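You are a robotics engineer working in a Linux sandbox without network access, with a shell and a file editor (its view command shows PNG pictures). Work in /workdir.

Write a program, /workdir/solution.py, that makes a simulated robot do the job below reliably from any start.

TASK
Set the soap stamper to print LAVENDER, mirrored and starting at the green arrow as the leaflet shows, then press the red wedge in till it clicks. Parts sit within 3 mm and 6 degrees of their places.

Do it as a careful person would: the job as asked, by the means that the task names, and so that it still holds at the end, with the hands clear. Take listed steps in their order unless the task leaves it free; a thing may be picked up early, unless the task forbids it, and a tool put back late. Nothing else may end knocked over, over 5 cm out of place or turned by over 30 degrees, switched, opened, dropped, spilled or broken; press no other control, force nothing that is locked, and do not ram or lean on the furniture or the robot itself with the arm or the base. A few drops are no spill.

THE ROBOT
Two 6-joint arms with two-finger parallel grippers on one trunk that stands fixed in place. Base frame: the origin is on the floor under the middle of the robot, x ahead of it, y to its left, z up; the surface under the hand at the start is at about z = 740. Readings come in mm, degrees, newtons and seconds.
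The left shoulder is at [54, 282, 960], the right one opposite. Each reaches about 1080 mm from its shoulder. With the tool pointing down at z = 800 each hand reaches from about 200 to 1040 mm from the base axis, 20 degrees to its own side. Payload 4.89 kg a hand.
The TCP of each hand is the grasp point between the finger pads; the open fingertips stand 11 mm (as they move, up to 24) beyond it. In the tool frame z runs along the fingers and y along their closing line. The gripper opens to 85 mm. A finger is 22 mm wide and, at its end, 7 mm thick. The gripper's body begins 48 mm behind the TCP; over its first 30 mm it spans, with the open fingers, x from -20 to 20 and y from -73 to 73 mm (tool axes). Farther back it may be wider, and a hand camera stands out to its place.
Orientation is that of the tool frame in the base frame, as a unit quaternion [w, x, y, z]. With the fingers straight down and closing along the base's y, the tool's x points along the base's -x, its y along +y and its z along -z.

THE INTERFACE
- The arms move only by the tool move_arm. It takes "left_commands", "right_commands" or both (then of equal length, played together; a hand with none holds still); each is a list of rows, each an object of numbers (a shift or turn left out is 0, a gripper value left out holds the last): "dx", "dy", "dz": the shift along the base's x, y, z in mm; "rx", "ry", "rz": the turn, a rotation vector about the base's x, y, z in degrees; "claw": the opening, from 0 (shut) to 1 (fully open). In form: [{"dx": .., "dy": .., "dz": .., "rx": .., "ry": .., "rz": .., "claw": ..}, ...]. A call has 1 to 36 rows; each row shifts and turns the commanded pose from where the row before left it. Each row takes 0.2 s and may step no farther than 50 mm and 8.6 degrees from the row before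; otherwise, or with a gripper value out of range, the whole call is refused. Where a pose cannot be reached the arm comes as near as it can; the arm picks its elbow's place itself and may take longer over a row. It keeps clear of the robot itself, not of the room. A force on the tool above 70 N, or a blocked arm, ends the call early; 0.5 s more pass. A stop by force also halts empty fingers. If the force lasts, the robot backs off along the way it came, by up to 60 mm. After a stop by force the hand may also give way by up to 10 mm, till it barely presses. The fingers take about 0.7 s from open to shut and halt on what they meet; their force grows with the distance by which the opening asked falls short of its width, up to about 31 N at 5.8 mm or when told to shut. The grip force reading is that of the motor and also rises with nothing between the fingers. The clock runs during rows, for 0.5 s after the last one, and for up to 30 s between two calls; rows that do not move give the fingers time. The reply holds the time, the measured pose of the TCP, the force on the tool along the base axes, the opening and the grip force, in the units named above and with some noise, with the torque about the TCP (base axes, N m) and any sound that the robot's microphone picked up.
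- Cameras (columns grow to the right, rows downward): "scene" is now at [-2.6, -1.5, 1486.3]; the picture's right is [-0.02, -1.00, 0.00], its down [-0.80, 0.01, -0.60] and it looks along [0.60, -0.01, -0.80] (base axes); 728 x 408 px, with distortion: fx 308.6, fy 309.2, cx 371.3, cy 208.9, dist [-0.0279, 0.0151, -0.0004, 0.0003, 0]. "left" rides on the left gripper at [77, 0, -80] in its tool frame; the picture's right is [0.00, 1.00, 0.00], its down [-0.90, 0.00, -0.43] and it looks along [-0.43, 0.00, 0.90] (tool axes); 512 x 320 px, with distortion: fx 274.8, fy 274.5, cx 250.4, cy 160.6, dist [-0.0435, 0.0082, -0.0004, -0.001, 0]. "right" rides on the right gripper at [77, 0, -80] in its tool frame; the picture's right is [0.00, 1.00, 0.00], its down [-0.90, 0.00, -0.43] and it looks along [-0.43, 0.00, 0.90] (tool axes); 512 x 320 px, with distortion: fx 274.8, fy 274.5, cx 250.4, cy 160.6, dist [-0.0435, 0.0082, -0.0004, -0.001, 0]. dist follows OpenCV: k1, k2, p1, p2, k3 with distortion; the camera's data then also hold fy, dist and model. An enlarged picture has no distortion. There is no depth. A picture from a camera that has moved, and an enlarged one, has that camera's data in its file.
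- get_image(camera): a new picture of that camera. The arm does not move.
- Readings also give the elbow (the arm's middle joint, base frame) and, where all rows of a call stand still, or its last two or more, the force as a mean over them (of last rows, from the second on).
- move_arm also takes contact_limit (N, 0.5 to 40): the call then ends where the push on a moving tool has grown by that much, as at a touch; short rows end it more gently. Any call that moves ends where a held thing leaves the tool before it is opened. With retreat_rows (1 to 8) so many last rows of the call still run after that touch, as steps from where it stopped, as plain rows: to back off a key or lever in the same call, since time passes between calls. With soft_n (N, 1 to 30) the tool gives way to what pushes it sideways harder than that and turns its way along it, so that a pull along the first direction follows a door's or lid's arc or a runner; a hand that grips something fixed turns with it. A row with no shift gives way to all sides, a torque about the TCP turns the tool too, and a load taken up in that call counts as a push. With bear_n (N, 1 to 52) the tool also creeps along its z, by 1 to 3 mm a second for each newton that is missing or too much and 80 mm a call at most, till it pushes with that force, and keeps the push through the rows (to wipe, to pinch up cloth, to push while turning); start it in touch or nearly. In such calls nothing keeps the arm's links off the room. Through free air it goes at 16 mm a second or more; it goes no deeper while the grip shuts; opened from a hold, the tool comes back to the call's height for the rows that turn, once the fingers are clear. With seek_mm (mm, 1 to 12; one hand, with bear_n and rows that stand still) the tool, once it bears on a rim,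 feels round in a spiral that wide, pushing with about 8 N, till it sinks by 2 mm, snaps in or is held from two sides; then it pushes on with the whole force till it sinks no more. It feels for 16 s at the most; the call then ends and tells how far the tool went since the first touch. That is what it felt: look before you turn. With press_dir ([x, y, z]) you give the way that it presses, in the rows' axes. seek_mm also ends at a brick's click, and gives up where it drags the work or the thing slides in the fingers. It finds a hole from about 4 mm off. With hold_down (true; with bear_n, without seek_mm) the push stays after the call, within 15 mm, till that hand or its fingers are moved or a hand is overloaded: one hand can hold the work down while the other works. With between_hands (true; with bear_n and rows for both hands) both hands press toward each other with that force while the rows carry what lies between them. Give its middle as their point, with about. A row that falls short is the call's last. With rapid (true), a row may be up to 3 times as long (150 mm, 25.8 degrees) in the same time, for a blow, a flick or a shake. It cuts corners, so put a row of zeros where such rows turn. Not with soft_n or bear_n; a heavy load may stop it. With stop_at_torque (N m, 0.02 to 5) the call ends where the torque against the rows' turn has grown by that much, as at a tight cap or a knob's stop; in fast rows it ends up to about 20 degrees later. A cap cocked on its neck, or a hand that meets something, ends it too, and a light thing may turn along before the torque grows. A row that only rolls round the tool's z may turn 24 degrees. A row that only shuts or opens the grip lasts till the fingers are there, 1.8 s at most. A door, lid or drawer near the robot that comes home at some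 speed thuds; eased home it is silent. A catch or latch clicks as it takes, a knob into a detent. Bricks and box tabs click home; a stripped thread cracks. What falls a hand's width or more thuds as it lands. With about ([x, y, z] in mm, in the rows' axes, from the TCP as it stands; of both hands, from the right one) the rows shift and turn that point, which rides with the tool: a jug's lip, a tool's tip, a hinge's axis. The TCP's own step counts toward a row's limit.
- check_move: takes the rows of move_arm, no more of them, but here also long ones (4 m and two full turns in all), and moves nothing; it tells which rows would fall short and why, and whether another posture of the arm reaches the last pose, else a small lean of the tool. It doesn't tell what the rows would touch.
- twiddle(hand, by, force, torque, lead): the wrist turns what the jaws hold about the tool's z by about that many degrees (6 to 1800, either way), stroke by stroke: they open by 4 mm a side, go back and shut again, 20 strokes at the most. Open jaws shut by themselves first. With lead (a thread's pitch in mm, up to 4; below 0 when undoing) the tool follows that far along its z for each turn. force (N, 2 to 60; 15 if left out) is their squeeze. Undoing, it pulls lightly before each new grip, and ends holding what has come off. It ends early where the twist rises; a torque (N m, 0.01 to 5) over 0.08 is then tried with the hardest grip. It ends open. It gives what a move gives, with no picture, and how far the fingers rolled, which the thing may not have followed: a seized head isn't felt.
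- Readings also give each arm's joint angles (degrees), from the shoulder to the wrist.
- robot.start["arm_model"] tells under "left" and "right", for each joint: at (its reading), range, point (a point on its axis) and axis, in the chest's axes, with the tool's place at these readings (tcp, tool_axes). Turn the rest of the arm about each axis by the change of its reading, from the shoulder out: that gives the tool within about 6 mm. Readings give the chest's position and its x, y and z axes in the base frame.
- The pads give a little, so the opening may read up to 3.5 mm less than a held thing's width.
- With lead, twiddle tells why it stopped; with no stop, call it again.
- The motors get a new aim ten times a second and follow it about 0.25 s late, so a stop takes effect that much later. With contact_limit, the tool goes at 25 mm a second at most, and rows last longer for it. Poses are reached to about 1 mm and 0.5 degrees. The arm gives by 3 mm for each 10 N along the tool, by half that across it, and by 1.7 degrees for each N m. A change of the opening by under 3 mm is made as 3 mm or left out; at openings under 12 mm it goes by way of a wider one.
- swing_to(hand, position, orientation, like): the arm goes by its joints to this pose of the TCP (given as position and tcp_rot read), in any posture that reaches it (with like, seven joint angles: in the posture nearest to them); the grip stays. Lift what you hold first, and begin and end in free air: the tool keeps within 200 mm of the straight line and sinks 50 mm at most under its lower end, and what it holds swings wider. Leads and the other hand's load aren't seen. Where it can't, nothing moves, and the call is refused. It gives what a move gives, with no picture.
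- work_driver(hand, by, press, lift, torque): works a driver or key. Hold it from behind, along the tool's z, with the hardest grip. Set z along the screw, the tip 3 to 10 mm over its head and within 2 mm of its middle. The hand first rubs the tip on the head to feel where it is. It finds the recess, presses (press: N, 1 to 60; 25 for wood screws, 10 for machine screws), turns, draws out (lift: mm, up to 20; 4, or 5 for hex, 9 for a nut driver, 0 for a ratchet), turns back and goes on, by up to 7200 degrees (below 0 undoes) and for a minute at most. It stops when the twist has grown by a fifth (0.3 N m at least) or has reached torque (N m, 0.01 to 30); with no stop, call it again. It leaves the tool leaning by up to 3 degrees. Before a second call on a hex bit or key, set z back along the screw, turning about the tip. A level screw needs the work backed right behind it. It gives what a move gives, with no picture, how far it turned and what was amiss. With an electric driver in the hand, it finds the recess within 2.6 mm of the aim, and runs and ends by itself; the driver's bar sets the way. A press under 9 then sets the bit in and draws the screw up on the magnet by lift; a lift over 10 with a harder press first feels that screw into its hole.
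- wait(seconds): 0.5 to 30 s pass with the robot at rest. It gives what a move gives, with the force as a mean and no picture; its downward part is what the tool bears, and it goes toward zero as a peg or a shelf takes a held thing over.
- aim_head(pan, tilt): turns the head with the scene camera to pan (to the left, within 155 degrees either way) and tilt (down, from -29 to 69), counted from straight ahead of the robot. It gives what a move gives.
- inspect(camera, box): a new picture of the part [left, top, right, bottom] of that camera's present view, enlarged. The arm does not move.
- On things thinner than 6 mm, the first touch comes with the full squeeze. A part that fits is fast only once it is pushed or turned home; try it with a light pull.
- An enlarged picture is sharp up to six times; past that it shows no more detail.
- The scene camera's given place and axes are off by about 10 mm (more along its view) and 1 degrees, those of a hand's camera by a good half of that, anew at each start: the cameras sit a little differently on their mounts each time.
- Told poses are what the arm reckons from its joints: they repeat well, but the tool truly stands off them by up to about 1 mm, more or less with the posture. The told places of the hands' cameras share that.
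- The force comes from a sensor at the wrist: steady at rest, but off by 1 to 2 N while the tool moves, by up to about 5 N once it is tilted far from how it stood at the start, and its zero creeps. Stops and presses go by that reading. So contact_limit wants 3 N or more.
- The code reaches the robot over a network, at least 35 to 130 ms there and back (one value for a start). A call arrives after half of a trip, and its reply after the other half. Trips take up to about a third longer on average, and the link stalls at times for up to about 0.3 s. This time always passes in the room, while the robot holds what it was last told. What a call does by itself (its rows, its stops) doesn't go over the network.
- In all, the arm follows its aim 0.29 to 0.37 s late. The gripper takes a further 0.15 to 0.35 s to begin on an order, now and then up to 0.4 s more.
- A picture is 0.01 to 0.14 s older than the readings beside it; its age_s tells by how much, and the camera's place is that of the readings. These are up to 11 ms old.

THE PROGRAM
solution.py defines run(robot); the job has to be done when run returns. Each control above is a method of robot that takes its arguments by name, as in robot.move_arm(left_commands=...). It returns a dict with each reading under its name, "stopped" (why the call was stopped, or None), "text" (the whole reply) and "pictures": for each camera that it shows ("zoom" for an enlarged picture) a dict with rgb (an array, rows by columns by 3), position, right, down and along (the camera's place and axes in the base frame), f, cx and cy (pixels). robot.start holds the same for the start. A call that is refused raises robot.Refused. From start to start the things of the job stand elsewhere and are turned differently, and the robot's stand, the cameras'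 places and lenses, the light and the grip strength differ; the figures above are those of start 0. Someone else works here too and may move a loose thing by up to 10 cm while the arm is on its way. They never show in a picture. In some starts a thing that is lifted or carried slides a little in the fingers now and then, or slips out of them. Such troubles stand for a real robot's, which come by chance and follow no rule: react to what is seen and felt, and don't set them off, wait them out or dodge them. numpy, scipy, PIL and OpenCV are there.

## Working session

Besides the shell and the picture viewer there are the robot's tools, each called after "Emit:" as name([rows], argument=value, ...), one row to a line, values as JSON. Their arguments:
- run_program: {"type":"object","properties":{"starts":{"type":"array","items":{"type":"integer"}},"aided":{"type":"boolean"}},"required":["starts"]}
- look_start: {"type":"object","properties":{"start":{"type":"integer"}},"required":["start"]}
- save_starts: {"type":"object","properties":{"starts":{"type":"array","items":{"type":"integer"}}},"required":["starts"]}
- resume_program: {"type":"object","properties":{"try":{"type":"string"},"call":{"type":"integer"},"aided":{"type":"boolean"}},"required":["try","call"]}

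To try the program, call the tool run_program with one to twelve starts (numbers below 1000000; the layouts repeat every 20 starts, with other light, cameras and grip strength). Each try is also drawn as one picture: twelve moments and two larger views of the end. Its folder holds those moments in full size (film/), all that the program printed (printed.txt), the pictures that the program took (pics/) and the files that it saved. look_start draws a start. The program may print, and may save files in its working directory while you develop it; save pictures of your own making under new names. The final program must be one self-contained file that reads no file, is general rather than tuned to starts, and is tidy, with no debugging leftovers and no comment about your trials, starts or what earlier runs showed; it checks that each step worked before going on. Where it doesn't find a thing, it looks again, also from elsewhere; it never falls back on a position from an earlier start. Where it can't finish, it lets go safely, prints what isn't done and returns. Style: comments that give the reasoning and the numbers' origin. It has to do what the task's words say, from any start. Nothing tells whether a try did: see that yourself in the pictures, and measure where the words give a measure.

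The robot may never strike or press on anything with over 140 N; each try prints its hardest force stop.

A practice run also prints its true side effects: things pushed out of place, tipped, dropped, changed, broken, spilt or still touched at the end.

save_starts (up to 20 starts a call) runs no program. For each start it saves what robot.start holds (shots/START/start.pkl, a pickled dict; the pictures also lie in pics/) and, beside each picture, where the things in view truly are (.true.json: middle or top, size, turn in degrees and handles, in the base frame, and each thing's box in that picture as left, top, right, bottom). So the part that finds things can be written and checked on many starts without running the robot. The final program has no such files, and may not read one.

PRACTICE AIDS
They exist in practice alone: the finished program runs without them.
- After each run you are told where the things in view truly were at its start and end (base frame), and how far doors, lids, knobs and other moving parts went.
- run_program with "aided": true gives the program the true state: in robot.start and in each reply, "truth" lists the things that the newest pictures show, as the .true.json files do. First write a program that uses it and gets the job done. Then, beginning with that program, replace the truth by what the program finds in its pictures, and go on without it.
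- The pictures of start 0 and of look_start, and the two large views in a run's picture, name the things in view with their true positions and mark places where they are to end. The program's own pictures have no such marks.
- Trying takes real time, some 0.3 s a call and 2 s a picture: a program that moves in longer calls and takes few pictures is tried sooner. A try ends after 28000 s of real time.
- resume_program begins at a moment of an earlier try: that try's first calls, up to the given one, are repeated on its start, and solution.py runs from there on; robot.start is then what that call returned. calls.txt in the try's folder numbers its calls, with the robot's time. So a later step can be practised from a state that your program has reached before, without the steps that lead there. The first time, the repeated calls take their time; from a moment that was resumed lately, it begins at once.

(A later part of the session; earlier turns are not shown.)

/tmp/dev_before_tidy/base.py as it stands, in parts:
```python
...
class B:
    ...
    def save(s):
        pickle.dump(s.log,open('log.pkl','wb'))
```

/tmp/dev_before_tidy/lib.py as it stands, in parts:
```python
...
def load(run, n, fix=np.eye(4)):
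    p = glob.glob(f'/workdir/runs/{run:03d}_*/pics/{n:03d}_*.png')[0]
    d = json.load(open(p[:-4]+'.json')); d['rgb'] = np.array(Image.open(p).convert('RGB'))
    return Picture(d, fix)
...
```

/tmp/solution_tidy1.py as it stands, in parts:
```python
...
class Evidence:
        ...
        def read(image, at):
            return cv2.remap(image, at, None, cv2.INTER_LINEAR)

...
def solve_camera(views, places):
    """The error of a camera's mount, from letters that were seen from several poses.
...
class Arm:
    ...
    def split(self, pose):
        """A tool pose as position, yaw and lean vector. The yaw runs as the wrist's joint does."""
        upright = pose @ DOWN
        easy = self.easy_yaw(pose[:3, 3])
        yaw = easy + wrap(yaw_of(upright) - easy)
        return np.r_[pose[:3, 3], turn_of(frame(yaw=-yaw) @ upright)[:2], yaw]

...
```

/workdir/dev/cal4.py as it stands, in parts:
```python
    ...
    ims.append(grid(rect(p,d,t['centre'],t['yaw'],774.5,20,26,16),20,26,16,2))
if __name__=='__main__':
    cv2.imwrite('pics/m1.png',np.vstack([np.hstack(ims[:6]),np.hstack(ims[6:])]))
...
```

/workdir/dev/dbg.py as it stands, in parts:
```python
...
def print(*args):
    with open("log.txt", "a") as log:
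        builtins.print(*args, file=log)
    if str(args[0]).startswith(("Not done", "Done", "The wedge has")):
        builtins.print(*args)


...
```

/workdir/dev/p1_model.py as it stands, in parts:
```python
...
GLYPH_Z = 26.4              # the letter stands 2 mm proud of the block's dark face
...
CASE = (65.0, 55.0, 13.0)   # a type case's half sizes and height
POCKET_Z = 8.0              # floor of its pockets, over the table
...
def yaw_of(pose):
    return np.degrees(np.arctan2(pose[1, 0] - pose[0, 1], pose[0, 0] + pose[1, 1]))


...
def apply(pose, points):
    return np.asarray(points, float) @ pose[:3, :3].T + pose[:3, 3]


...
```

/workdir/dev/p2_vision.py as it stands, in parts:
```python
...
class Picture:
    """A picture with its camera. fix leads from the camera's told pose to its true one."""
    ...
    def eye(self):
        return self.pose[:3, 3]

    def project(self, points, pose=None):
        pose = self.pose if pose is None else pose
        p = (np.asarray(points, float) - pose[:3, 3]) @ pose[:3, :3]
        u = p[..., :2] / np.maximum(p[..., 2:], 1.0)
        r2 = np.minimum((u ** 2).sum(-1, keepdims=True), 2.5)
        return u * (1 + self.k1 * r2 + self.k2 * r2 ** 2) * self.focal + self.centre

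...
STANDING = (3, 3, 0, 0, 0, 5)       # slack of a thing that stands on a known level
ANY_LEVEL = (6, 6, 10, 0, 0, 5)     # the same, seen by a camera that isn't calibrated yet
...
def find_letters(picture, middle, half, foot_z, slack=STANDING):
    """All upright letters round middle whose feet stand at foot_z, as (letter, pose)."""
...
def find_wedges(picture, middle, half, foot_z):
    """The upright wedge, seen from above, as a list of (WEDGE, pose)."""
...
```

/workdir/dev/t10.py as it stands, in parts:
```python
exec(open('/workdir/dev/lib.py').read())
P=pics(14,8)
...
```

Emit:
run_program(starts=[1000,1001,1002,1003,1004,1005,1006,1007,1008,1009,1010,1011])

```text
start 1000: the program ran to its end; ended at 551 s after 279 calls; force stops 0; side effects: none; picture: runs/025_start1000/film.png
truly, at the start (base frame, mm): stamper block middle [525.0, -19.0, 763.0], turned 88.0 degrees; letter l block middle [539.0, 150.0, 761.0], turned -80.0 degrees; letter a block middle [576.0, 238.0, 761.0], turned -80.0 degrees; letter v block middle [546.0, -159.0, 761.0], turned -92.0 degrees; letter e block middle [525.0, 229.0, 761.0], turned -80.0 degrees; letter n block middle [598.0, -161.0, 761.0], turned -92.0 degrees; letter d block middle [583.0, 199.0, 761.0], turned -80.0 degrees; letter e block middle [590.0, 159.0, 761.0], turned -80.0 degrees; letter r block middle [595.0, -241.0, 761.0], turned -92.0 degrees; red wedge middle [543.0, -239.0, 759.0], turned -92.0 degrees; letter y block middle [545.0, -199.0, 761.0], turned -92.0 degrees; letter p block middle [597.0, -201.0, 761.0], turned -92.0 degrees; right type case middle [571.0, -200.0, 746.0], turned -92.0 degrees; letter f block middle [532.0, 189.0, 761.0], turned -80.0 degrees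; left type case middle [558.0, 194.0, 746.0], turned -80.0 degrees; stamp leaflet middle [809.0, -19.0, 873.0], turned -103.0 degrees
truly, at the end (base frame, mm): stamper block middle [525.0, -19.0, 763.0], turned 88.0 degrees; letter l block middle [527.0, 41.0, 789.0], turned 88.0 degrees; letter a block middle [526.0, 26.0, 789.0], turned 88.0 degrees; letter v block middle [526.0, 11.0, 789.0], turned 88.0 degrees; letter e block middle [524.0, -49.0, 789.0], turned 88.0 degrees; letter n block middle [525.0, -19.0, 789.0], turned 88.0 degrees; letter d block middle [524.0, -34.0, 789.0], turned 88.0 degrees; letter e block middle [526.0, -4.0, 789.0], turned 88.0 degrees; letter r block middle [523.0, -64.0, 789.0], turned 88.0 degrees; red wedge middle [523.0, -79.0, 788.0], turned 88.0 degrees; letter y block middle [545.0, -199.0, 761.0], turned -92.0 degrees; letter f block middle [532.0, 189.0, 761.0], turned -80.0 degrees; letter p block middle [597.0, -201.0, 761.0], turned -92.0 degrees; left type case middle [558.0, 194.0, 746.0], turned -80.0 degrees; right type case middle [571.0, -200.0, 746.0], turned -92.0 degrees
The right case holds P V Y N R wedge
The left case holds L D F A E E
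L is set
A is set
V is set
E is set
N is set
D is set
E is set
R is set
wedge is set
Done: the line reads LAVENDER, and the wedge has clicked

start 1001: the program ran to its end; ended at 527 s after 278 calls; force stops 0; side effects: none; picture: runs/025_start1001/film.png
truly, at the start (base frame, mm): stamper block middle [532.0, -43.0, 763.0], turned -29.0 degrees; letter l block middle [522.0, 152.0, 761.0], turned -94.0 degrees; letter a block middle [580.0, 228.0, 761.0], turned -94.0 degrees; letter v block middle [528.0, -162.0, 761.0], turned -92.0 degrees; letter e block middle [528.0, 232.0, 761.0], turned -94.0 degrees; letter n block middle [580.0, -164.0, 761.0], turned -92.0 degrees; letter d block middle [577.0, 188.0, 761.0], turned -94.0 degrees; letter e block middle [574.0, 148.0, 761.0], turned -94.0 degrees; letter r block middle [577.0, -243.0, 761.0], turned -92.0 degrees; red wedge middle [525.0, -242.0, 759.0], turned -92.0 degrees; letter y block middle [527.0, -202.0, 761.0], turned -92.0 degrees; letter p block middle [578.0, -203.0, 761.0], turned -92.0 degrees; right type case middle [553.0, -203.0, 746.0], turned -92.0 degrees; letter f block middle [525.0, 192.0, 761.0], turned -94.0 degrees; left type case middle [551.0, 190.0, 746.0], turned -94.0 degrees; stamp leaflet middle [787.0, -79.0, 873.0], turned -92.0 degrees
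truly, at the end (base frame, mm): stamper block middle [532.0, -43.0, 763.0], turned -29.0 degrees; letter l block middle [585.0, -73.0, 789.0], turned -29.0 degrees; letter a block middle [572.0, -65.0, 789.0], turned -29.0 degrees; letter v block middle [559.0, -58.0, 789.0], turned -29.0 degrees; letter e block middle [506.0, -29.0, 789.0], turned -29.0 degrees; letter n block middle [533.0, -43.0, 789.0], turned -29.0 degrees; letter d block middle [520.0, -36.0, 789.0], turned -29.0 degrees; letter e block middle [546.0, -50.0, 789.0], turned -29.0 degrees; letter r block middle [494.0, -21.0, 789.0], turned -29.0 degrees; red wedge middle [480.0, -14.0, 788.0], turned -29.0 degrees; letter y block middle [527.0, -202.0, 761.0], turned -92.0 degrees; letter f block middle [525.0, 192.0, 761.0], turned -94.0 degrees; letter p block middle [578.0, -203.0, 761.0], turned -92.0 degrees; right type case middle [553.0, -203.0, 746.0], turned -92.0 degrees; left type case middle [551.0, 190.0, 746.0], turned -94.0 degrees
The right case holds P N Y V R wedge
The left case holds F D A E L E
L is set
A is set
V is set
E is set
N is set
D is set
E is set
R is set
wedge is set
Done: the line reads LAVENDER, and the wedge has clicked

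start 1002: the program ran to its end; ended at 880 s after 420 calls; force stops 0; side effects: none; picture: runs/025_start1002/film.png
truly, at the start (base frame, mm): stamper block middle [561.0, 3.0, 763.0], turned 95.0 degrees; letter l block middle [536.0, 155.0, 761.0], turned -90.0 degrees; letter a block middle [588.0, 235.0, 761.0], turned -90.0 degrees; letter v block middle [548.0, -166.0, 761.0], turned -88.0 degrees; letter e block middle [536.0, 235.0, 761.0], turned -90.0 degrees; letter n block middle [600.0, -164.0, 761.0], turned -88.0 degrees; letter d block middle [588.0, 195.0, 761.0], turned -90.0 degrees; letter e block middle [588.0, 155.0, 761.0], turned -90.0 degrees; letter r block middle [604.0, -244.0, 761.0], turned -88.0 degrees; red wedge middle [552.0, -246.0, 759.0], turned -88.0 degrees; letter y block middle [550.0, -206.0, 761.0], turned -88.0 degrees; letter p block middle [602.0, -204.0, 761.0], turned -88.0 degrees; right type case middle [576.0, -205.0, 746.0], turned -88.0 degrees; letter f block middle [536.0, 195.0, 761.0], turned -90.0 degrees; left type case middle [562.0, 195.0, 746.0], turned -90.0 degrees; stamp leaflet middle [812.0, 39.0, 873.0], turned -85.0 degrees
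truly, at the end (base frame, mm): stamper block middle [561.0, 3.0, 763.0], turned 95.0 degrees; letter l block middle [557.0, 63.0, 789.0], turned 95.0 degrees; letter a block middle [558.0, 48.0, 789.0], turned 95.0 degrees; letter v block middle [559.0, 33.0, 789.0], turned 95.0 degrees; letter e block middle [564.0, -26.0, 789.0], turned 95.0 degrees; letter n block middle [562.0, 3.0, 789.0], turned 95.0 degrees; letter d block middle [563.0, -11.0, 789.0], turned 95.0 degrees; letter e block middle [561.0, 18.0, 789.0], turned 95.0 degrees; letter r block middle [565.0, -41.0, 789.0], turned 95.0 degrees; red wedge middle [566.0, -57.0, 788.0], turned 94.0 degrees; letter y block middle [550.0, -206.0, 761.0], turned -88.0 degrees; letter f block middle [536.0, 195.0, 761.0], turned -90.0 degrees; right type case middle [576.0, -205.0, 746.0], turned -88.0 degrees; letter p block middle [602.0, -204.0, 761.0], turned -88.0 degrees; left type case middle [562.0, 195.0, 746.0], turned -90.0 degrees
The right case holds Y V N P R
The left case holds L D F A E E
L is set
Trouble: the block slipped out of the left hand
A is set
V is set
E is set
N is set
D is set
Trouble: the block slipped out of the left hand
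Trouble: the block slipped out of the left hand
E is set
R is set
wedge is set
Done: the line reads LAVENDER, and the wedge has clicked

start 1003: the program ran to its end; ended at 524 s after 279 calls; force stops 0; side effects: none; picture: runs/025_start1003/film.png
truly, at the start (base frame, mm): stamper block middle [570.0, -30.0, 763.0], turned 122.0 degrees; letter l block middle [533.0, 148.0, 761.0], turned -83.0 degrees; letter a block middle [574.0, 234.0, 761.0], turned -83.0 degrees; letter v block middle [529.0, -171.0, 761.0], turned -85.0 degrees; letter e block middle [523.0, 227.0, 761.0], turned -83.0 degrees; letter n block middle [580.0, -166.0, 761.0], turned -85.0 degrees; letter d block middle [579.0, 194.0, 761.0], turned -83.0 degrees; letter e block middle [584.0, 154.0, 761.0], turned -83.0 degrees; letter r block middle [587.0, -246.0, 761.0], turned -85.0 degrees; red wedge middle [536.0, -250.0, 759.0], turned -85.0 degrees; letter f block middle [528.0, 188.0, 761.0], turned -83.0 degrees; left type case middle [553.0, 191.0, 746.0], turned -83.0 degrees; letter p block middle [584.0, -206.0, 761.0], turned -85.0 degrees; letter y block middle [532.0, -211.0, 761.0], turned -85.0 degrees; right type case middle [558.0, -208.0, 746.0], turned -85.0 degrees; stamp leaflet middle [790.0, -65.0, 873.0], turned -95.0 degrees
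truly, at the end (base frame, mm): stamper block middle [570.0, -30.0, 763.0], turned 122.0 degrees; letter l block middle [538.0, 21.0, 789.0], turned 122.0 degrees; letter a block middle [546.0, 9.0, 789.0], turned 122.0 degrees; letter v block middle [554.0, -4.0, 789.0], turned 122.0 degrees; letter e block middle [562.0, -17.0, 789.0], turned 122.0 degrees; letter n block middle [570.0, -30.0, 789.0], turned 122.0 degrees; letter d block middle [578.0, -43.0, 789.0], turned 122.0 degrees; letter e block middle [585.0, -55.0, 789.0], turned 122.0 degrees; letter r block middle [594.0, -68.0, 789.0], turned 122.0 degrees; red wedge middle [602.0, -81.0, 788.0], turned 122.0 degrees; letter y block middle [532.0, -211.0, 761.0], turned -85.0 degrees; letter f block middle [528.0, 188.0, 761.0], turned -83.0 degrees; letter p block middle [584.0, -206.0, 761.0], turned -85.0 degrees; right type case middle [558.0, -208.0, 746.0], turned -85.0 degrees; left type case middle [553.0, 191.0, 746.0], turned -83.0 degrees
The right case holds V N P R Y wedge
The left case holds E D F L A E
L is set
A is set
V is set
E is set
N is set
D is set
E is set
R is set
wedge is set
Done: the line reads LAVENDER, and the wedge has clicked

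start 1004: the program ran to its end; ended at 491 s after 277 calls; force stops 0; side effects: none; picture: runs/025_start1004/film.png
truly, at the start (base frame, mm): stamper block middle [595.0, -106.0, 763.0], turned -85.0 degrees; letter l block middle [588.0, 51.0, 761.0], turned -77.0 degrees; letter a block middle [621.0, 141.0, 761.0], turned -77.0 degrees; letter v block middle [599.0, -256.0, 761.0], turned -92.0 degrees; letter e block middle [570.0, 129.0, 761.0], turned -77.0 degrees; letter n block middle [650.0, -258.0, 761.0], turned -92.0 degrees; letter d block middle [630.0, 102.0, 761.0], turned -77.0 degrees; letter e block middle [639.0, 63.0, 761.0], turned -77.0 degrees; letter r block middle [648.0, -338.0, 761.0], turned -92.0 degrees; red wedge middle [596.0, -336.0, 759.0], turned -92.0 degrees; letter p block middle [649.0, -298.0, 761.0], turned -92.0 degrees; letter y block middle [597.0, -296.0, 761.0], turned -92.0 degrees; right type case middle [623.0, -297.0, 746.0], turned -92.0 degrees; letter f block middle [579.0, 90.0, 761.0], turned -77.0 degrees; left type case middle [604.0, 96.0, 746.0], turned -77.0 degrees; stamp leaflet middle [838.0, -82.0, 873.0], turned -87.0 degrees
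truly, at the end (base frame, mm): stamper block middle [595.0, -106.0, 763.0], turned -85.0 degrees; letter l block middle [600.0, -166.0, 789.0], turned -85.0 degrees; letter a block middle [598.0, -151.0, 789.0], turned -85.0 degrees; letter v block middle [597.0, -136.0, 789.0], turned -85.0 degrees; letter e block middle [596.0, -121.0, 789.0], turned -85.0 degrees; letter n block middle [595.0, -106.0, 789.0], turned -85.0 degrees; letter d block middle [593.0, -91.0, 789.0], turned -85.0 degrees; letter e block middle [592.0, -77.0, 789.0], turned -85.0 degrees; letter r block middle [591.0, -62.0, 789.0], turned -85.0 degrees; red wedge middle [590.0, -46.0, 788.0], turned -85.0 degrees; letter y block middle [597.0, -296.0, 761.0], turned -92.0 degrees; right type case middle [623.0, -297.0, 746.0], turned -92.0 degrees; letter p block middle [649.0, -298.0, 761.0], turned -92.0 degrees; letter f block middle [579.0, 90.0, 761.0], turned -77.0 degrees; left type case middle [604.0, 96.0, 746.0], turned -77.0 degrees
The right case holds V N Y R P wedge
The left case holds L E A D F E
L is set
A is set
V is set
E is set
N is set
D is set
E is set
R is set
wedge is set
Done: the line reads LAVENDER, and the wedge has clicked

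start 1005: the program ran to its end; ended at 535 s after 283 calls; force stops 0; side effects: none; picture: runs/025_start1005/film.png
truly, at the start (base frame, mm): stamper block middle [657.0, 15.0, 763.0], turned 48.0 degrees; letter l block middle [625.0, 211.0, 761.0], turned -92.0 degrees; letter a block middle [680.0, 289.0, 761.0], turned -92.0 degrees; letter v block middle [626.0, -120.0, 761.0], turned -89.0 degrees; letter e block middle [628.0, 291.0, 761.0], turned -92.0 degrees; letter n block middle [678.0, -119.0, 761.0], turned -89.0 degrees; letter d block middle [679.0, 249.0, 761.0], turned -92.0 degrees; letter e block middle [677.0, 209.0, 761.0], turned -92.0 degrees; letter r block middle [680.0, -199.0, 761.0], turned -89.0 degrees; red wedge middle [628.0, -200.0, 759.0], turned -89.0 degrees; letter y block middle [627.0, -160.0, 761.0], turned -89.0 degrees; letter p block middle [679.0, -159.0, 761.0], turned -89.0 degrees; right type case middle [653.0, -159.0, 746.0], turned -89.0 degrees; letter f block middle [627.0, 251.0, 761.0], turned -92.0 degrees; left type case middle [653.0, 250.0, 746.0], turned -92.0 degrees; stamp leaflet middle [893.0, 43.0, 873.0], turned -79.0 degrees
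truly, at the end (base frame, mm): stamper block middle [658.0, 16.0, 763.0], turned 48.0 degrees; letter l block middle [698.0, 61.0, 789.0], turned 48.0 degrees; letter a block middle [688.0, 49.0, 789.0], turned 48.0 degrees; letter v block middle [678.0, 38.0, 789.0], turned 48.0 degrees; letter e block middle [668.0, 27.0, 789.0], turned 48.0 degrees; letter n block middle [658.0, 16.0, 789.0], turned 48.0 degrees; letter d block middle [647.0, 5.0, 789.0], turned 48.0 degrees; letter e block middle [638.0, -6.0, 789.0], turned 48.0 degrees; letter r block middle [627.0, -17.0, 789.0], turned 48.0 degrees; red wedge middle [617.0, -29.0, 788.0], turned 48.0 degrees; letter f block middle [627.0, 251.0, 761.0], turned -92.0 degrees; left type case middle [653.0, 250.0, 746.0], turned -92.0 degrees; letter y block middle [627.0, -160.0, 761.0], turned -89.0 degrees; right type case middle [653.0, -159.0, 746.0], turned -89.0 degrees; letter p block middle [679.0, -159.0, 761.0], turned -89.0 degrees
The right case holds Y P V R N wedge
The left case holds E D F L E A
L is set
A is set
V is set
E is set
N is set
D is set
E is set
R is set
wedge is set
Done: the line reads LAVENDER, and the wedge has clicked

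start 1006: the program ran to its end; ended at 1104 s after 476 calls; force stops 0; side effects: none; picture: runs/025_start1006/film.png
truly, at the start (base frame, mm): stamper block middle [558.0, -14.0, 763.0], turned 50.0 degrees; letter l block middle [549.0, 158.0, 761.0], turned -88.0 degrees; letter a block middle [598.0, 240.0, 761.0], turned -88.0 degrees; letter v block middle [547.0, -167.0, 761.0], turned -97.0 degrees; letter e block middle [546.0, 238.0, 761.0], turned -88.0 degrees; letter n block middle [598.0, -173.0, 761.0], turned -97.0 degrees; letter d block middle [599.0, 200.0, 761.0], turned -88.0 degrees; letter e block middle [601.0, 160.0, 761.0], turned -88.0 degrees; letter r block middle [589.0, -252.0, 761.0], turned -97.0 degrees; red wedge middle [537.0, -246.0, 759.0], turned -97.0 degrees; letter y block middle [542.0, -207.0, 761.0], turned -97.0 degrees; letter p block middle [593.0, -213.0, 761.0], turned -97.0 degrees; right type case middle [568.0, -210.0, 746.0], turned -97.0 degrees; letter f block middle [547.0, 198.0, 761.0], turned -88.0 degrees; left type case middle [573.0, 199.0, 746.0], turned -88.0 degrees; stamp leaflet middle [827.0, -38.0, 873.0], turned -80.0 degrees
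truly, at the end (base frame, mm): stamper block middle [558.0, -13.0, 763.0], turned 50.0 degrees; letter l block middle [597.0, 33.0, 789.0], turned 50.0 degrees; letter a block middle [587.0, 22.0, 789.0], turned 50.0 degrees; letter v block middle [577.0, 10.0, 789.0], turned 50.0 degrees; letter e block middle [568.0, -2.0, 789.0], turned 50.0 degrees; letter n block middle [558.0, -13.0, 789.0], turned 50.0 degrees; letter d block middle [549.0, -25.0, 789.0], turned 50.0 degrees; letter e block middle [539.0, -36.0, 789.0], turned 50.0 degrees; letter r block middle [529.0, -48.0, 789.0], turned 50.0 degrees; red wedge middle [519.0, -60.0, 788.0], turned 50.0 degrees; letter y block middle [542.0, -206.0, 761.0], turned -97.0 degrees; letter f block middle [547.0, 198.0, 761.0], turned -88.0 degrees; letter p block middle [594.0, -213.0, 761.0], turned -97.0 degrees; right type case middle [568.0, -210.0, 746.0], turned -97.0 degrees; left type case middle [573.0, 199.0, 746.0], turned -88.0 degrees
The right case holds P Y N R V wedge
The left case holds A E D L F E
L is set
A is set
V is set
E is set
Trouble: the block slipped out of the right hand
Trouble: N isn't where it was
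N is set
Trouble: the block slipped out of the left hand
D is set
E is set
R is set
Trouble: the block slipped out of the right hand
wedge is set
Done: the line reads LAVENDER, and the wedge has clicked

start 1007: the program ran to its end; ended at 546 s after 293 calls; force stops 0; side effects: none; picture: runs/025_start1007/film.png
truly, at the start (base frame, mm): stamper block middle [565.0, -36.0, 763.0], turned -164.0 degrees; letter l block middle [529.0, 103.0, 761.0], turned -95.0 degrees; letter a block middle [588.0, 178.0, 761.0], turned -95.0 degrees; letter v block middle [536.0, -215.0, 761.0], turned -90.0 degrees; letter e block middle [537.0, 183.0, 761.0], turned -95.0 degrees; letter n block middle [588.0, -215.0, 761.0], turned -90.0 degrees; letter d block middle [585.0, 138.0, 761.0], turned -95.0 degrees; letter e block middle [581.0, 99.0, 761.0], turned -95.0 degrees; letter r block middle [588.0, -295.0, 761.0], turned -90.0 degrees; red wedge middle [536.0, -295.0, 759.0], turned -90.0 degrees; letter y block middle [536.0, -255.0, 761.0], turned -90.0 degrees; letter f block middle [533.0, 143.0, 761.0], turned -95.0 degrees; letter p block middle [588.0, -255.0, 761.0], turned -90.0 degrees; left type case middle [559.0, 141.0, 746.0], turned -95.0 degrees; right type case middle [562.0, -255.0, 746.0], turned -90.0 degrees; stamp leaflet middle [782.0, -62.0, 873.0], turned -88.0 degrees
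truly, at the end (base frame, mm): stamper block middle [565.0, -36.0, 763.0], turned -164.0 degrees; letter l block middle [507.0, -53.0, 789.0], turned -164.0 degrees; letter a block middle [521.0, -48.0, 789.0], turned -164.0 degrees; letter v block middle [535.0, -44.0, 789.0], turned -164.0 degrees; letter e block middle [593.0, -27.0, 789.0], turned -164.0 degrees; letter n block middle [564.0, -36.0, 789.0], turned -164.0 degrees; letter d block middle [579.0, -32.0, 789.0], turned -164.0 degrees; letter e block middle [550.0, -40.0, 789.0], turned -164.0 degrees; letter r block middle [608.0, -23.0, 789.0], turned -164.0 degrees; red wedge middle [623.0, -19.0, 788.0], turned -165.0 degrees; letter y block middle [536.0, -255.0, 761.0], turned -90.0 degrees; letter p block middle [588.0, -255.0, 761.0], turned -90.0 degrees; right type case middle [562.0, -255.0, 746.0], turned -90.0 degrees; letter f block middle [533.0, 143.0, 761.0], turned -95.0 degrees; left type case middle [559.0, 141.0, 746.0], turned -95.0 degrees
The right case holds R P N V Y wedge
The left case holds L E A D F
L is set
A is set
V is set
E is set
N is set
D is set
E is set
R is set
wedge is set
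Done: the line reads LAVENDER, and the wedge has clicked

start 1008: the program ran to its end; ended at 762 s after 380 calls; force stops 0; side effects: none; picture: runs/025_start1008/film.png
truly, at the start (base frame, mm): stamper block middle [578.0, -28.0, 763.0], turned 155.0 degrees; letter l block middle [534.0, 153.0, 761.0], turned -93.0 degrees; letter a block middle [590.0, 230.0, 761.0], turned -93.0 degrees; letter v block middle [542.0, -162.0, 761.0], turned -86.0 degrees; letter e block middle [538.0, 233.0, 761.0], turned -93.0 degrees; letter n block middle [594.0, -158.0, 761.0], turned -86.0 degrees; letter d block middle [588.0, 190.0, 761.0], turned -93.0 degrees; letter e block middle [586.0, 150.0, 761.0], turned -93.0 degrees; letter r block middle [600.0, -238.0, 761.0], turned -86.0 degrees; red wedge middle [548.0, -242.0, 759.0], turned -86.0 degrees; letter p block middle [597.0, -198.0, 761.0], turned -86.0 degrees; letter y block middle [545.0, -202.0, 761.0], turned -86.0 degrees; right type case middle [571.0, -200.0, 746.0], turned -86.0 degrees; stamp leaflet middle [811.0, 73.0, 873.0], turned -88.0 degrees; letter f block middle [536.0, 193.0, 761.0], turned -93.0 degrees; left type case middle [562.0, 191.0, 746.0], turned -93.0 degrees
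truly, at the end (base frame, mm): stamper block middle [578.0, -28.0, 763.0], turned 155.0 degrees; letter l block middle [523.0, -3.0, 789.0], turned 155.0 degrees; letter a block middle [537.0, -9.0, 789.0], turned 155.0 degrees; letter v block middle [550.0, -15.0, 789.0], turned 155.0 degrees; letter e block middle [564.0, -21.0, 789.0], turned 155.0 degrees; letter n block middle [578.0, -28.0, 789.0], turned -25.0 degrees; letter d block middle [591.0, -34.0, 789.0], turned 155.0 degrees; letter e block middle [605.0, -40.0, 789.0], turned 155.0 degrees; letter r block middle [618.0, -47.0, 789.0], turned 155.0 degrees; red wedge middle [633.0, -53.0, 788.0], turned 155.0 degrees; letter y block middle [545.0, -202.0, 761.0], turned -86.0 degrees; letter f block middle [536.0, 193.0, 761.0], turned -93.0 degrees; right type case middle [571.0, -200.0, 746.0], turned -86.0 degrees; letter p block middle [597.0, -198.0, 761.0], turned -86.0 degrees; left type case middle [562.0, 191.0, 746.0], turned -93.0 degrees
The right case holds P Y R V N wedge
The left case holds D F E L A E
L is set
A is set
Trouble: the block slipped out of the right hand
V is set
E is set
Trouble: the block slipped out of the right hand
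N is set
D is set
E is set
R is set
wedge is set
Done: the line reads LAVENDER, and the wedge has clicked

start 1009: the program ran to its end; ended at 523 s after 277 calls; force stops 0; side effects: none; picture: runs/025_start1009/film.png
truly, at the start (base frame, mm): stamper block middle [615.0, -101.0, 763.0], turned -6.0 degrees; letter l block middle [573.0, 53.0, 761.0], turned -88.0 degrees; letter a block middle [623.0, 135.0, 761.0], turned -88.0 degrees; letter v block middle [584.0, -266.0, 761.0], turned -80.0 degrees; letter e block middle [571.0, 133.0, 761.0], turned -88.0 degrees; letter n block middle [635.0, -257.0, 761.0], turned -80.0 degrees; letter d block middle [624.0, 95.0, 761.0], turned -88.0 degrees; letter e block middle [625.0, 55.0, 761.0], turned -88.0 degrees; letter r block middle [649.0, -336.0, 761.0], turned -80.0 degrees; red wedge middle [598.0, -345.0, 759.0], turned -80.0 degrees; letter p block middle [642.0, -297.0, 761.0], turned -80.0 degrees; letter f block middle [572.0, 93.0, 761.0], turned -88.0 degrees; letter y block middle [591.0, -306.0, 761.0], turned -80.0 degrees; right type case middle [616.0, -301.0, 746.0], turned -80.0 degrees; left type case middle [598.0, 94.0, 746.0], turned -88.0 degrees; stamp leaflet middle [839.0, -8.0, 873.0], turned -89.0 degrees
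truly, at the end (base frame, mm): stamper block middle [615.0, -101.0, 763.0], turned -6.0 degrees; letter l block middle [675.0, -108.0, 789.0], turned -6.0 degrees; letter a block middle [660.0, -106.0, 789.0], turned -6.0 degrees; letter v block middle [645.0, -104.0, 789.0], turned -6.0 degrees; letter e block middle [585.0, -98.0, 789.0], turned -6.0 degrees; letter n block middle [615.0, -101.0, 789.0], turned -6.0 degrees; letter d block middle [600.0, -100.0, 789.0], turned -6.0 degrees; letter e block middle [630.0, -103.0, 789.0], turned -6.0 degrees; letter r block middle [570.0, -97.0, 789.0], turned -6.0 degrees; red wedge middle [554.0, -95.0, 788.0], turned -6.0 degrees; letter y block middle [591.0, -306.0, 761.0], turned -80.0 degrees; right type case middle [616.0, -301.0, 746.0], turned -80.0 degrees; letter p block middle [642.0, -297.0, 761.0], turned -80.0 degrees; letter f block middle [572.0, 93.0, 761.0], turned -88.0 degrees; left type case middle [598.0, 94.0, 746.0], turned -88.0 degrees
The right case holds V P N Y R wedge
The left case holds L E E D A F
L is set
A is set
V is set
E is set
N is set
D is set
E is set
R is set
wedge is set
Done: the line reads LAVENDER, and the wedge has clicked

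start 1010: the program ran to its end; ended at 702 s after 343 calls; force stops 0; side effects: none; picture: runs/025_start1010/film.png
truly, at the start (base frame, mm): stamper block middle [553.0, -1.0, 763.0], turned 179.0 degrees; letter l block middle [539.0, 162.0, 761.0], turned -91.0 degrees; letter a block middle [593.0, 241.0, 761.0], turned -91.0 degrees; letter v block middle [536.0, -165.0, 761.0], turned -90.0 degrees; letter e block middle [541.0, 242.0, 761.0], turned -91.0 degrees; letter n block middle [588.0, -165.0, 761.0], turned -90.0 degrees; letter d block middle [592.0, 201.0, 761.0], turned -91.0 degrees; letter e block middle [591.0, 161.0, 761.0], turned -91.0 degrees; letter r block middle [588.0, -245.0, 761.0], turned -90.0 degrees; red wedge middle [536.0, -245.0, 759.0], turned -90.0 degrees; letter f block middle [540.0, 202.0, 761.0], turned -91.0 degrees; left type case middle [566.0, 201.0, 746.0], turned -91.0 degrees; letter p block middle [588.0, -205.0, 761.0], turned -90.0 degrees; letter y block middle [536.0, -205.0, 761.0], turned -90.0 degrees; right type case middle [562.0, -205.0, 746.0], turned -90.0 degrees; stamp leaflet middle [807.0, 15.0, 873.0], turned -83.0 degrees
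truly, at the end (base frame, mm): stamper block middle [553.0, -1.0, 763.0], turned 179.0 degrees; letter l block middle [493.0, 0.0, 789.0], turned 179.0 degrees; letter a block middle [508.0, 0.0, 789.0], turned 179.0 degrees; letter v block middle [523.0, -1.0, 789.0], turned 179.0 degrees; letter e block middle [538.0, 0.0, 789.0], turned 179.0 degrees; letter n block middle [553.0, -1.0, 789.0], turned 179.0 degrees; letter d block middle [568.0, -2.0, 789.0], turned 179.0 degrees; letter e block middle [583.0, -2.0, 789.0], turned 179.0 degrees; letter r block middle [598.0, -2.0, 789.0], turned 179.0 degrees; red wedge middle [614.0, -2.0, 788.0], turned 179.0 degrees; letter y block middle [536.0, -205.0, 761.0], turned -90.0 degrees; letter f block middle [540.0, 202.0, 761.0], turned -91.0 degrees; letter p block middle [588.0, -205.0, 761.0], turned -90.0 degrees; right type case middle [562.0, -205.0, 746.0], turned -90.0 degrees; left type case middle [566.0, 201.0, 746.0], turned -91.0 degrees
The right case holds Y V N P R wedge
The left case holds L F D A E E
L is set
A is set
V is set
E is set
N is set
D is set
E is set
Trouble: the block slipped out of the right hand
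Trouble: the fingers shut to 0.0 mm, which isn't the block's width
R is set
wedge is set
Done: the line reads LAVENDER, and the wedge has clicked

start 1011: the program ran to its end; ended at 516 s after 275 calls; force stops 0; side effects: none; picture: runs/025_start1011/film.png
truly, at the start (base frame, mm): stamper block middle [586.0, -24.0, 763.0], turned 31.0 degrees; letter l block middle [592.0, 158.0, 761.0], turned -92.0 degrees; letter a block middle [646.0, 236.0, 761.0], turned -92.0 degrees; letter v block middle [578.0, -167.0, 761.0], turned -88.0 degrees; letter e block middle [594.0, 238.0, 761.0], turned -92.0 degrees; letter n block middle [630.0, -165.0, 761.0], turned -88.0 degrees; letter d block middle [645.0, 196.0, 761.0], turned -92.0 degrees; letter e block middle [644.0, 156.0, 761.0], turned -92.0 degrees; letter r block middle [633.0, -245.0, 761.0], turned -88.0 degrees; red wedge middle [581.0, -247.0, 759.0], turned -88.0 degrees; letter p block middle [632.0, -205.0, 761.0], turned -88.0 degrees; letter y block middle [580.0, -207.0, 761.0], turned -88.0 degrees; right type case middle [606.0, -206.0, 746.0], turned -88.0 degrees; stamp leaflet middle [845.0, -88.0, 873.0], turned -88.0 degrees; letter f block middle [593.0, 198.0, 761.0], turned -92.0 degrees; left type case middle [619.0, 197.0, 746.0], turned -92.0 degrees
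truly, at the end (base frame, mm): stamper block middle [586.0, -24.0, 763.0], turned 31.0 degrees; letter l block middle [637.0, 7.0, 789.0], turned 31.0 degrees; letter a block middle [624.0, 0.0, 789.0], turned 31.0 degrees; letter v block middle [612.0, -8.0, 789.0], turned 31.0 degrees; letter e block middle [599.0, -16.0, 789.0], turned 31.0 degrees; letter n block middle [586.0, -24.0, 789.0], turned 31.0 degrees; letter d block middle [573.0, -32.0, 789.0], turned 31.0 degrees; letter e block middle [561.0, -40.0, 789.0], turned 31.0 degrees; letter r block middle [548.0, -47.0, 789.0], turned 31.0 degrees; red wedge middle [534.0, -55.0, 788.0], turned 31.0 degrees; letter y block middle [580.0, -207.0, 761.0], turned -88.0 degrees; letter f block middle [593.0, 198.0, 761.0], turned -92.0 degrees; right type case middle [606.0, -206.0, 746.0], turned -88.0 degrees; letter p block middle [632.0, -205.0, 761.0], turned -88.0 degrees; left type case middle [619.0, 197.0, 746.0], turned -92.0 degrees
The right case holds V R Y N P wedge
The left case holds L D E F A E
L is set
A is set
V is set
E is set
N is set
D is set
E is set
R is set
wedge is set
Done: the line reads LAVENDER, and the wedge has clicked
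```

```bash
cd /workdir; cat dev/lib.py; ls runs/025_start1002/pics | head -40; head -c 1500 runs/025_start1002/calls.txt; cat runs/025_start1002/pics/$(ls runs/025_start1002/pics | grep zoom.json | head -1)
```

```text
import json, glob
from PIL import Image
exec(open('/workdir/dev/p1_model.py').read()+open('/workdir/dev/p2_vision.py').read()+open('/workdir/dev/p2b_stray.py').read()+open('/workdir/dev/p3_arm.py').read())
np.set_printoptions(precision=2, suppress=True, linewidth=200)
def load(run, n, fix=np.eye(4)):
    p = glob.glob(f'/workdir/runs/{run:03d}_*/pics/{n:03d}_*.png')[0]
    d = json.load(open(p[:-4]+'.json')); d['rgb'] = np.array(Image.open(p).convert('RGB'))
    return Picture(d, fix)
def draw(pic, groups, pose, name, k=2):
    im = cv2.resize(pic.rgb.clip(0,255).astype(np.uint8), None, fx=k, fy=k, interpolation=cv2.INTER_CUBIC)
    for g in groups:
        for u in pic.project(apply(pose, g.points)):
            cv2.circle(im, tuple(int(round(v)) for v in (u+0.5)*k-0.5), 1, (0,255,255), -1)
    if name: Image.fromarray(im).save(name)
    return im
import pickle
import re, time
def pics(run,k):
    """all hand pictures of a run with their calibrated poses"""
    d=f'/workdir/runs/{run:03d}_start{k}'
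    log=open(d+'/log.txt').read()
    fix={}
    for m in re.finditer(r'(left|right) camera.*px \[(.*?)\] \[(.*?)\] ([\d.]+)',log):
        fix[m[1][0]]=(twist([*map(float,m[2].split()),*map(float,m[3].split())]),float(m[4])-34.4)
    moves=[]; kind=flipped=st=None; line=[]
    for l in log.split('\n'):
        m=re.match(r'(\w+) flipped (\w+)',l)
        if m: kind,flipped=m[1],m[2]=='True'
        m=re.match(r'stamper at \[(.*?)\] turned by (\S+)',l)
        if m: st=frame(*map(float,m[1].split()),float(m[2]))
        m=re.match(r' +stamper moved \[(.*?)\] (\S+)',l)
        if m: st=st@frame(*map(float,m[1].split()),float(m[2]))
        if l.startswith('   line '): line=[(q.split()[0],frame(slot_x(i)+float(q.split()[1]))) for i,q in enumerate(l[8:].split('|')[:-1])]
        m=re.search(r'\] ([lr]) \d+ .*?-> .*? w([\d.]+)',l)
        if m: moves.append((m[1],m[2],kind,flipped,st,line))
    calls=[l.split()[-1] for l in open(d+'/calls.txt') if l.strip() and l.split()[0].isdigit()]
    files=sorted(p for p in glob.glob(d+'/pics/*.json') if not p.split('/')[-1].startswith('000'))
    out={}; i=j=0
    for c in calls:
        if c=='move_arm': side,w,kind,flipped,st,line=moves[i]; i+=1
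        elif c in('inspect','get_image'):
            f=files[j]; j+=1
            dd=json.load(open(f)); dd['rgb']=np.array(Image.open(f[:-5]+'.png').convert('RGB'))
            fx,tb=fix.get(side,(np.eye(4),740))
            p=Picture(dd,fx); p.tool=p.told@inv(MOUNT); p.side=side; p.width=float(w); p.table=tb; p.kind=kind; p.flipped=flipped; p.stamper=st; p.line=line
            g=p.width/2
            p.blinds=[Box(p.tool, (-13, g - 1, -60), (13, g + 14, TIP + 2)),Box(p.tool, (-13, -g - 14, -60), (13, -g + 1, TIP + 2)),Box(p.tool, (-22, g, -60), (22, 75, -8)), Box(p.tool, (-22, -75, -60), (22, -g, -8))]
            out[int(f.split('/')[-1][:3])]=p
    return out

def draw_stray(p,kind,pose,size=256,r=30):
    sh=Shape(kind); c=pose@sh.middle
    way=apply(inv(c),p.eye); fr=((sh.sides@way)>0).sum(-1)
    u0=p.project(c[:3,3]); rr=r*p.focal[0]/norm(p.eye-c[:3,3]); k=size/2/rr
    im=cv2.warpAffine(p.rgb,np.array([[k,0,size/2-k*u0[0]],[0,k,size/2-k*u0[1]]]),(size,size),flags=cv2.INTER_CUBIC).clip(0,255).astype(np.uint8)
    for q,f in zip(sh.points,fr):
        if f: cv2.circle(im,tuple(int(v) for v in (p.project(apply(c,q))-u0)*k+size/2),1,(255,0,255) if q[2]>size_of(kind)[2]/2-0.01 else (0,255,255),-1)
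    return im
def samples():
    out=pickle.load(open('/workdir/dev/samples.pkl','rb'))
    for dd in out:
        for w in('wide','close'):
            ps=[]
            for q in dd[w]:
                p=Picture.__new__(Picture); p.__dict__.update(q); p.rgb=p.rgb.astype(np.float32); p.blinds=[Box(**b) for b in q['blinds']]; ps.append(p)
            dd[w]=ps
    return out

def stray_sample(f):
    d=pickle.load(open(f,'rb')); ps=[]
    for q in d['pictures']:
        p=Picture.__new__(Picture); p.__dict__.update(q); p.rgb=p.rgb.astype(np.float32); p.blinds=[Box(**b) for b in q['blinds']]; ps.append(p)
    d['pictures']=ps; d['solids']=[Box(**b) for b in d['solids']]; d['blocks']=[Box(**b) for b in d['blocks']]; d['name']=f
    return d
000_left.json
000_left.png
000_right.json
000_right.png
000_scene.json
000_scene.png
003_zoom.json
003_zoom.png
006_zoom.json
006_zoom.png
008_zoom.json
008_zoom.png
011_zoom.json
011_zoom.png
013_zoom.json
013_zoom.png
016_zoom.json
016_zoom.png
020_zoom.json
020_zoom.png
023_zoom.json
023_zoom.png
025_zoom.json
025_zoom.png
028_zoom.json
028_zoom.png
030_zoom.json
030_zoom.png
033_zoom.json
033_zoom.png
036_zoom.json
036_zoom.png
038_zoom.json
038_zoom.png
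042_zoom.json
042_zoom.png
045_zoom.json
045_zoom.png
050_zoom.json
050_zoom.png
1 2.5 s move_arm
2 4.3 s move_arm
3 4.4 s inspect
4 11.1 s move_arm
5 11.2 s inspect
6 14.2 s move_arm
7 14.3 s inspect
8 21.1 s move_arm
9 21.2 s inspect
10 24.3 s move_arm
11 24.3 s inspect
12 29.2 s move_arm
13 29.2 s inspect
14 58.3 s move_arm
15 61.0 s move_arm
16 61.0 s inspect
17 68.3 s move_arm
18 68.4 s inspect
19 71.5 s move_arm
20 71.5 s inspect
21 78.4 s move_arm
22 78.4 s inspect
23 81.5 s move_arm
24 81.6 s inspect
25 86.4 s move_arm
26 86.5 s inspect
27 119.3 s move_arm
28 119.4 s inspect
29 121.8 s move_arm
30 121.9 s inspect
31 126.3 s move_arm
32 129.3 s move_arm
33 129.4 s inspect
34 130.5 s move_arm
35 132.4 s move_arm
36 132.4 s inspect
37 133.7 s move_arm
38 135.0 s move_arm
39 137.2 s move_arm
40 137.3 s inspect
41 143.2 s move_arm
42 143.2 s inspect
43 143.3 s inspect
44 144.4 s move_arm
45 146.7 s move_arm
46 146.7 s inspect
47 147.8 s move_arm
48 151.8 s move_arm
49 152.7 s move_arm
50 154.8 s move_arm
51 156.0 s move_arm
52 157.1 s move_arm
53 158.6 s move_arm
54 160.2 s move_arm
55 160.3 s inspect
56 166.2 s move_arm
57 169.3 s move_arm
58 169.3 s inspect
59 170.4 s move_arm
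60 172.5 s move_arm
61 172.5 s inspect
62 173.8 s move_arm
63 175.1 s move_arm
64 176.4 s move_arm
65 177.9 s move_arm
66 182.2 s move_arm
67 182.2 s inspect
68 184.4 s move_arm
69 184.5 s inspect
70 187.3 s move_arm
71 187.3 s inspect
72 189.1 s move_arm
73 189.1 s inspect
74 195.6 s move_arm
75 195.7 s inspect
76 200.2 s move_arm
77 200.2 s inspect
78 204.5 s move_arm
79 204.{"position": [509.9, -208.6, 1069.4], "right": [-0.1684, 0.9857, -0.0008], "down": [0.9697, 0.1659, 0.1794], "along": [0.1769, 0.0294, -0.9837], "f": 316.1, "cx": 245.7, "cy": 172.5, "age_s": 0.094}
```

```bash
cd /workdir && cat > dev/t30.py <<'E'
# replay read_case offline; cache calibrated pictures
import sys
exec(open('/workdir/dev/lib.py').read())
def zooms(d):
    out=[]
    for f in sorted(glob.glob(d+'/pics/*_zoom.json')):
        dd=json.load(open(f)); dd['rgb']=np.array(Image.open(f[:-5]+'.png').convert('RGB')); out.append(dd)
        if len(out)==12: break
    return out
def replay(z):
    p0=Picture(z[0]); table=740.
    t=(table+POCKET_Z+GLYPH_Z-p0.eye[2])/p0.pose[2,2]; middle=p0.eye+t*p0.pose[:3,2]
    letters=find_letters(p0,middle,170,table+POCKET_Z,ANY_LEVEL)
    letters = max(([o for o in letters if norm(o[1][:3, 3] - pose[:3, 3]) < 2 * CASE[1]] for _, pose in letters), key=len, default=[])
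    places=np.array([(*pose[:2, 3], table + POCKET_Z + GLYPH_Z) for _, pose in letters]); middle=(places.min(0)+places.max(0))/2
    pictures=[Picture(d) for d in z[1:6]]
    for slack in (ANY_LEVEL, STANDING):
        views=[]
        for picture in pictures:
            for letter,pose in find_letters(picture,middle,75,table+POCKET_Z,slack):
                seen=apply(pose,(0,0,GLYPH_Z)); i=norm((places-seen)[:,:2],axis=1).argmin()
                if letters[i][0]==letter: views.append((picture,i,picture.project(seen)))
        fix,h,miss=solve_camera(views,places); table=h-GLYPH_Z-POCKET_Z
        for p in pictures: p.pose=p.told@fix
    return dict(pictures=[p.__dict__ for p in pictures[::-1]],middle=middle,table=table,n0=len(letters),n=len(views),miss=miss,fix=fix)
if __name__=='__main__':
    import os
    os.makedirs('/tmp/cases',exist_ok=True)
    for d in sys.argv[1:]:
        z=zooms(d)
        for side,zz in (('r',z[:6]),('l',z[6:])):
            r=replay(zz); name=d.split('/')[-1]+side
            pickle.dump(r,open(f'/tmp/cases/{name}.pkl','wb'))
            ps=[]
            for q in r['pictures']:
                p=Picture.__new__(Picture); p.__dict__.update(q); ps.append(p)
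            per=[''.join(sorted(k[0] for k,_ in find_letters(p,r['middle'],80,r['table']+POCKET_Z)+find_wedges(p,r['middle'],80,r['table']+POCKET_Z))) for p in ps]
            print(name,r['n0'],r['n'],round(r['miss'],2),round(r['table'],1),per,flush=True)
E
python3 dev/t30.py runs/025_start1002 runs/025_start1007
```

```text
025_start1002r 6 20 0.11 739.7 ['NPVY', 'NPVY', 'NPVY', 'NPVY', 'NPVY']
025_start1002l 6 30 0.13 740.8 ['ADEEFL', 'ADEEFL', 'ADEEFL', 'ADEEFL', 'ADEEFL']
025_start1007r 5 25 0.14 740.4 ['NPRVYw', 'NPRVYw', 'NPRVYw', 'NPRVYw', 'NPRVYw']
025_start1007l 7 18 0.09 740.9 ['DEFL', 'DEFL', 'EL', 'DEFL', 'DEFL']
```

```bash
cd /workdir && cat > /tmp/v.py <<'E'
exec(open('/workdir/dev/t30.py').read().split("if __name__")[0])
ims=[]
for d,k in (('runs/025_start1002',0),('runs/025_start1007',6)):
    z=zooms(d)[k:k+6]
    p0=Picture(z[0]); t=(740+POCKET_Z+GLYPH_Z-p0.eye[2])/p0.pose[2,2]; middle=p0.eye+t*p0.pose[:3,2]
    for l,pose in find_letters(p0,middle,170,748,ANY_LEVEL): print(d,l,pose[:3,3].round(1),round(yaw_of(pose)),p0.project(apply(pose,(0,0,GLYPH_Z))).round())
    ims.append(np.hstack([cv2.resize(z[i]['rgb'],(512,320)) for i in (0,1,5)]))
Image.fromarray(np.vstack(ims)).save('/tmp/v.png')
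E
python3 /tmp/v.py
```

```text
runs/025_start1002 P [ 603.5 -195.5  739.6] -87 [243. 211.]
runs/025_start1002 Y [ 552.3 -197.7  740.4] -88 [250. 161.]
runs/025_start1002 V [ 551.1 -158.   738.2] -87 [290. 166.]
runs/025_start1002 N [ 603.  -155.7  736.8] 93 [282. 216.]
runs/025_start1002 R [ 604.8 -234.6  740.3] -88 [204. 206.]
runs/025_start1002 L [592.7 -57.8 752.6] 9 [386. 228.]
runs/025_start1007 L [528.1 100.2 752.4] -97 [218. 185.]
runs/025_start1007 F [530.9 141.  759. ] -96 [258. 178.]
runs/025_start1007 A [585.  175.  763.4] -96 [305. 221.]
runs/025_start1007 E [535.1 180.2 759.4] -95 [297. 172.]
runs/025_start1007 D [582.8 135.8 758.3] -96 [267. 228.]
runs/025_start1007 E [581.6  94.  750. ] -96 [228. 234.]
runs/025_start1007 L [614.6  -5.9 741.5] -168 [152. 281.]
```

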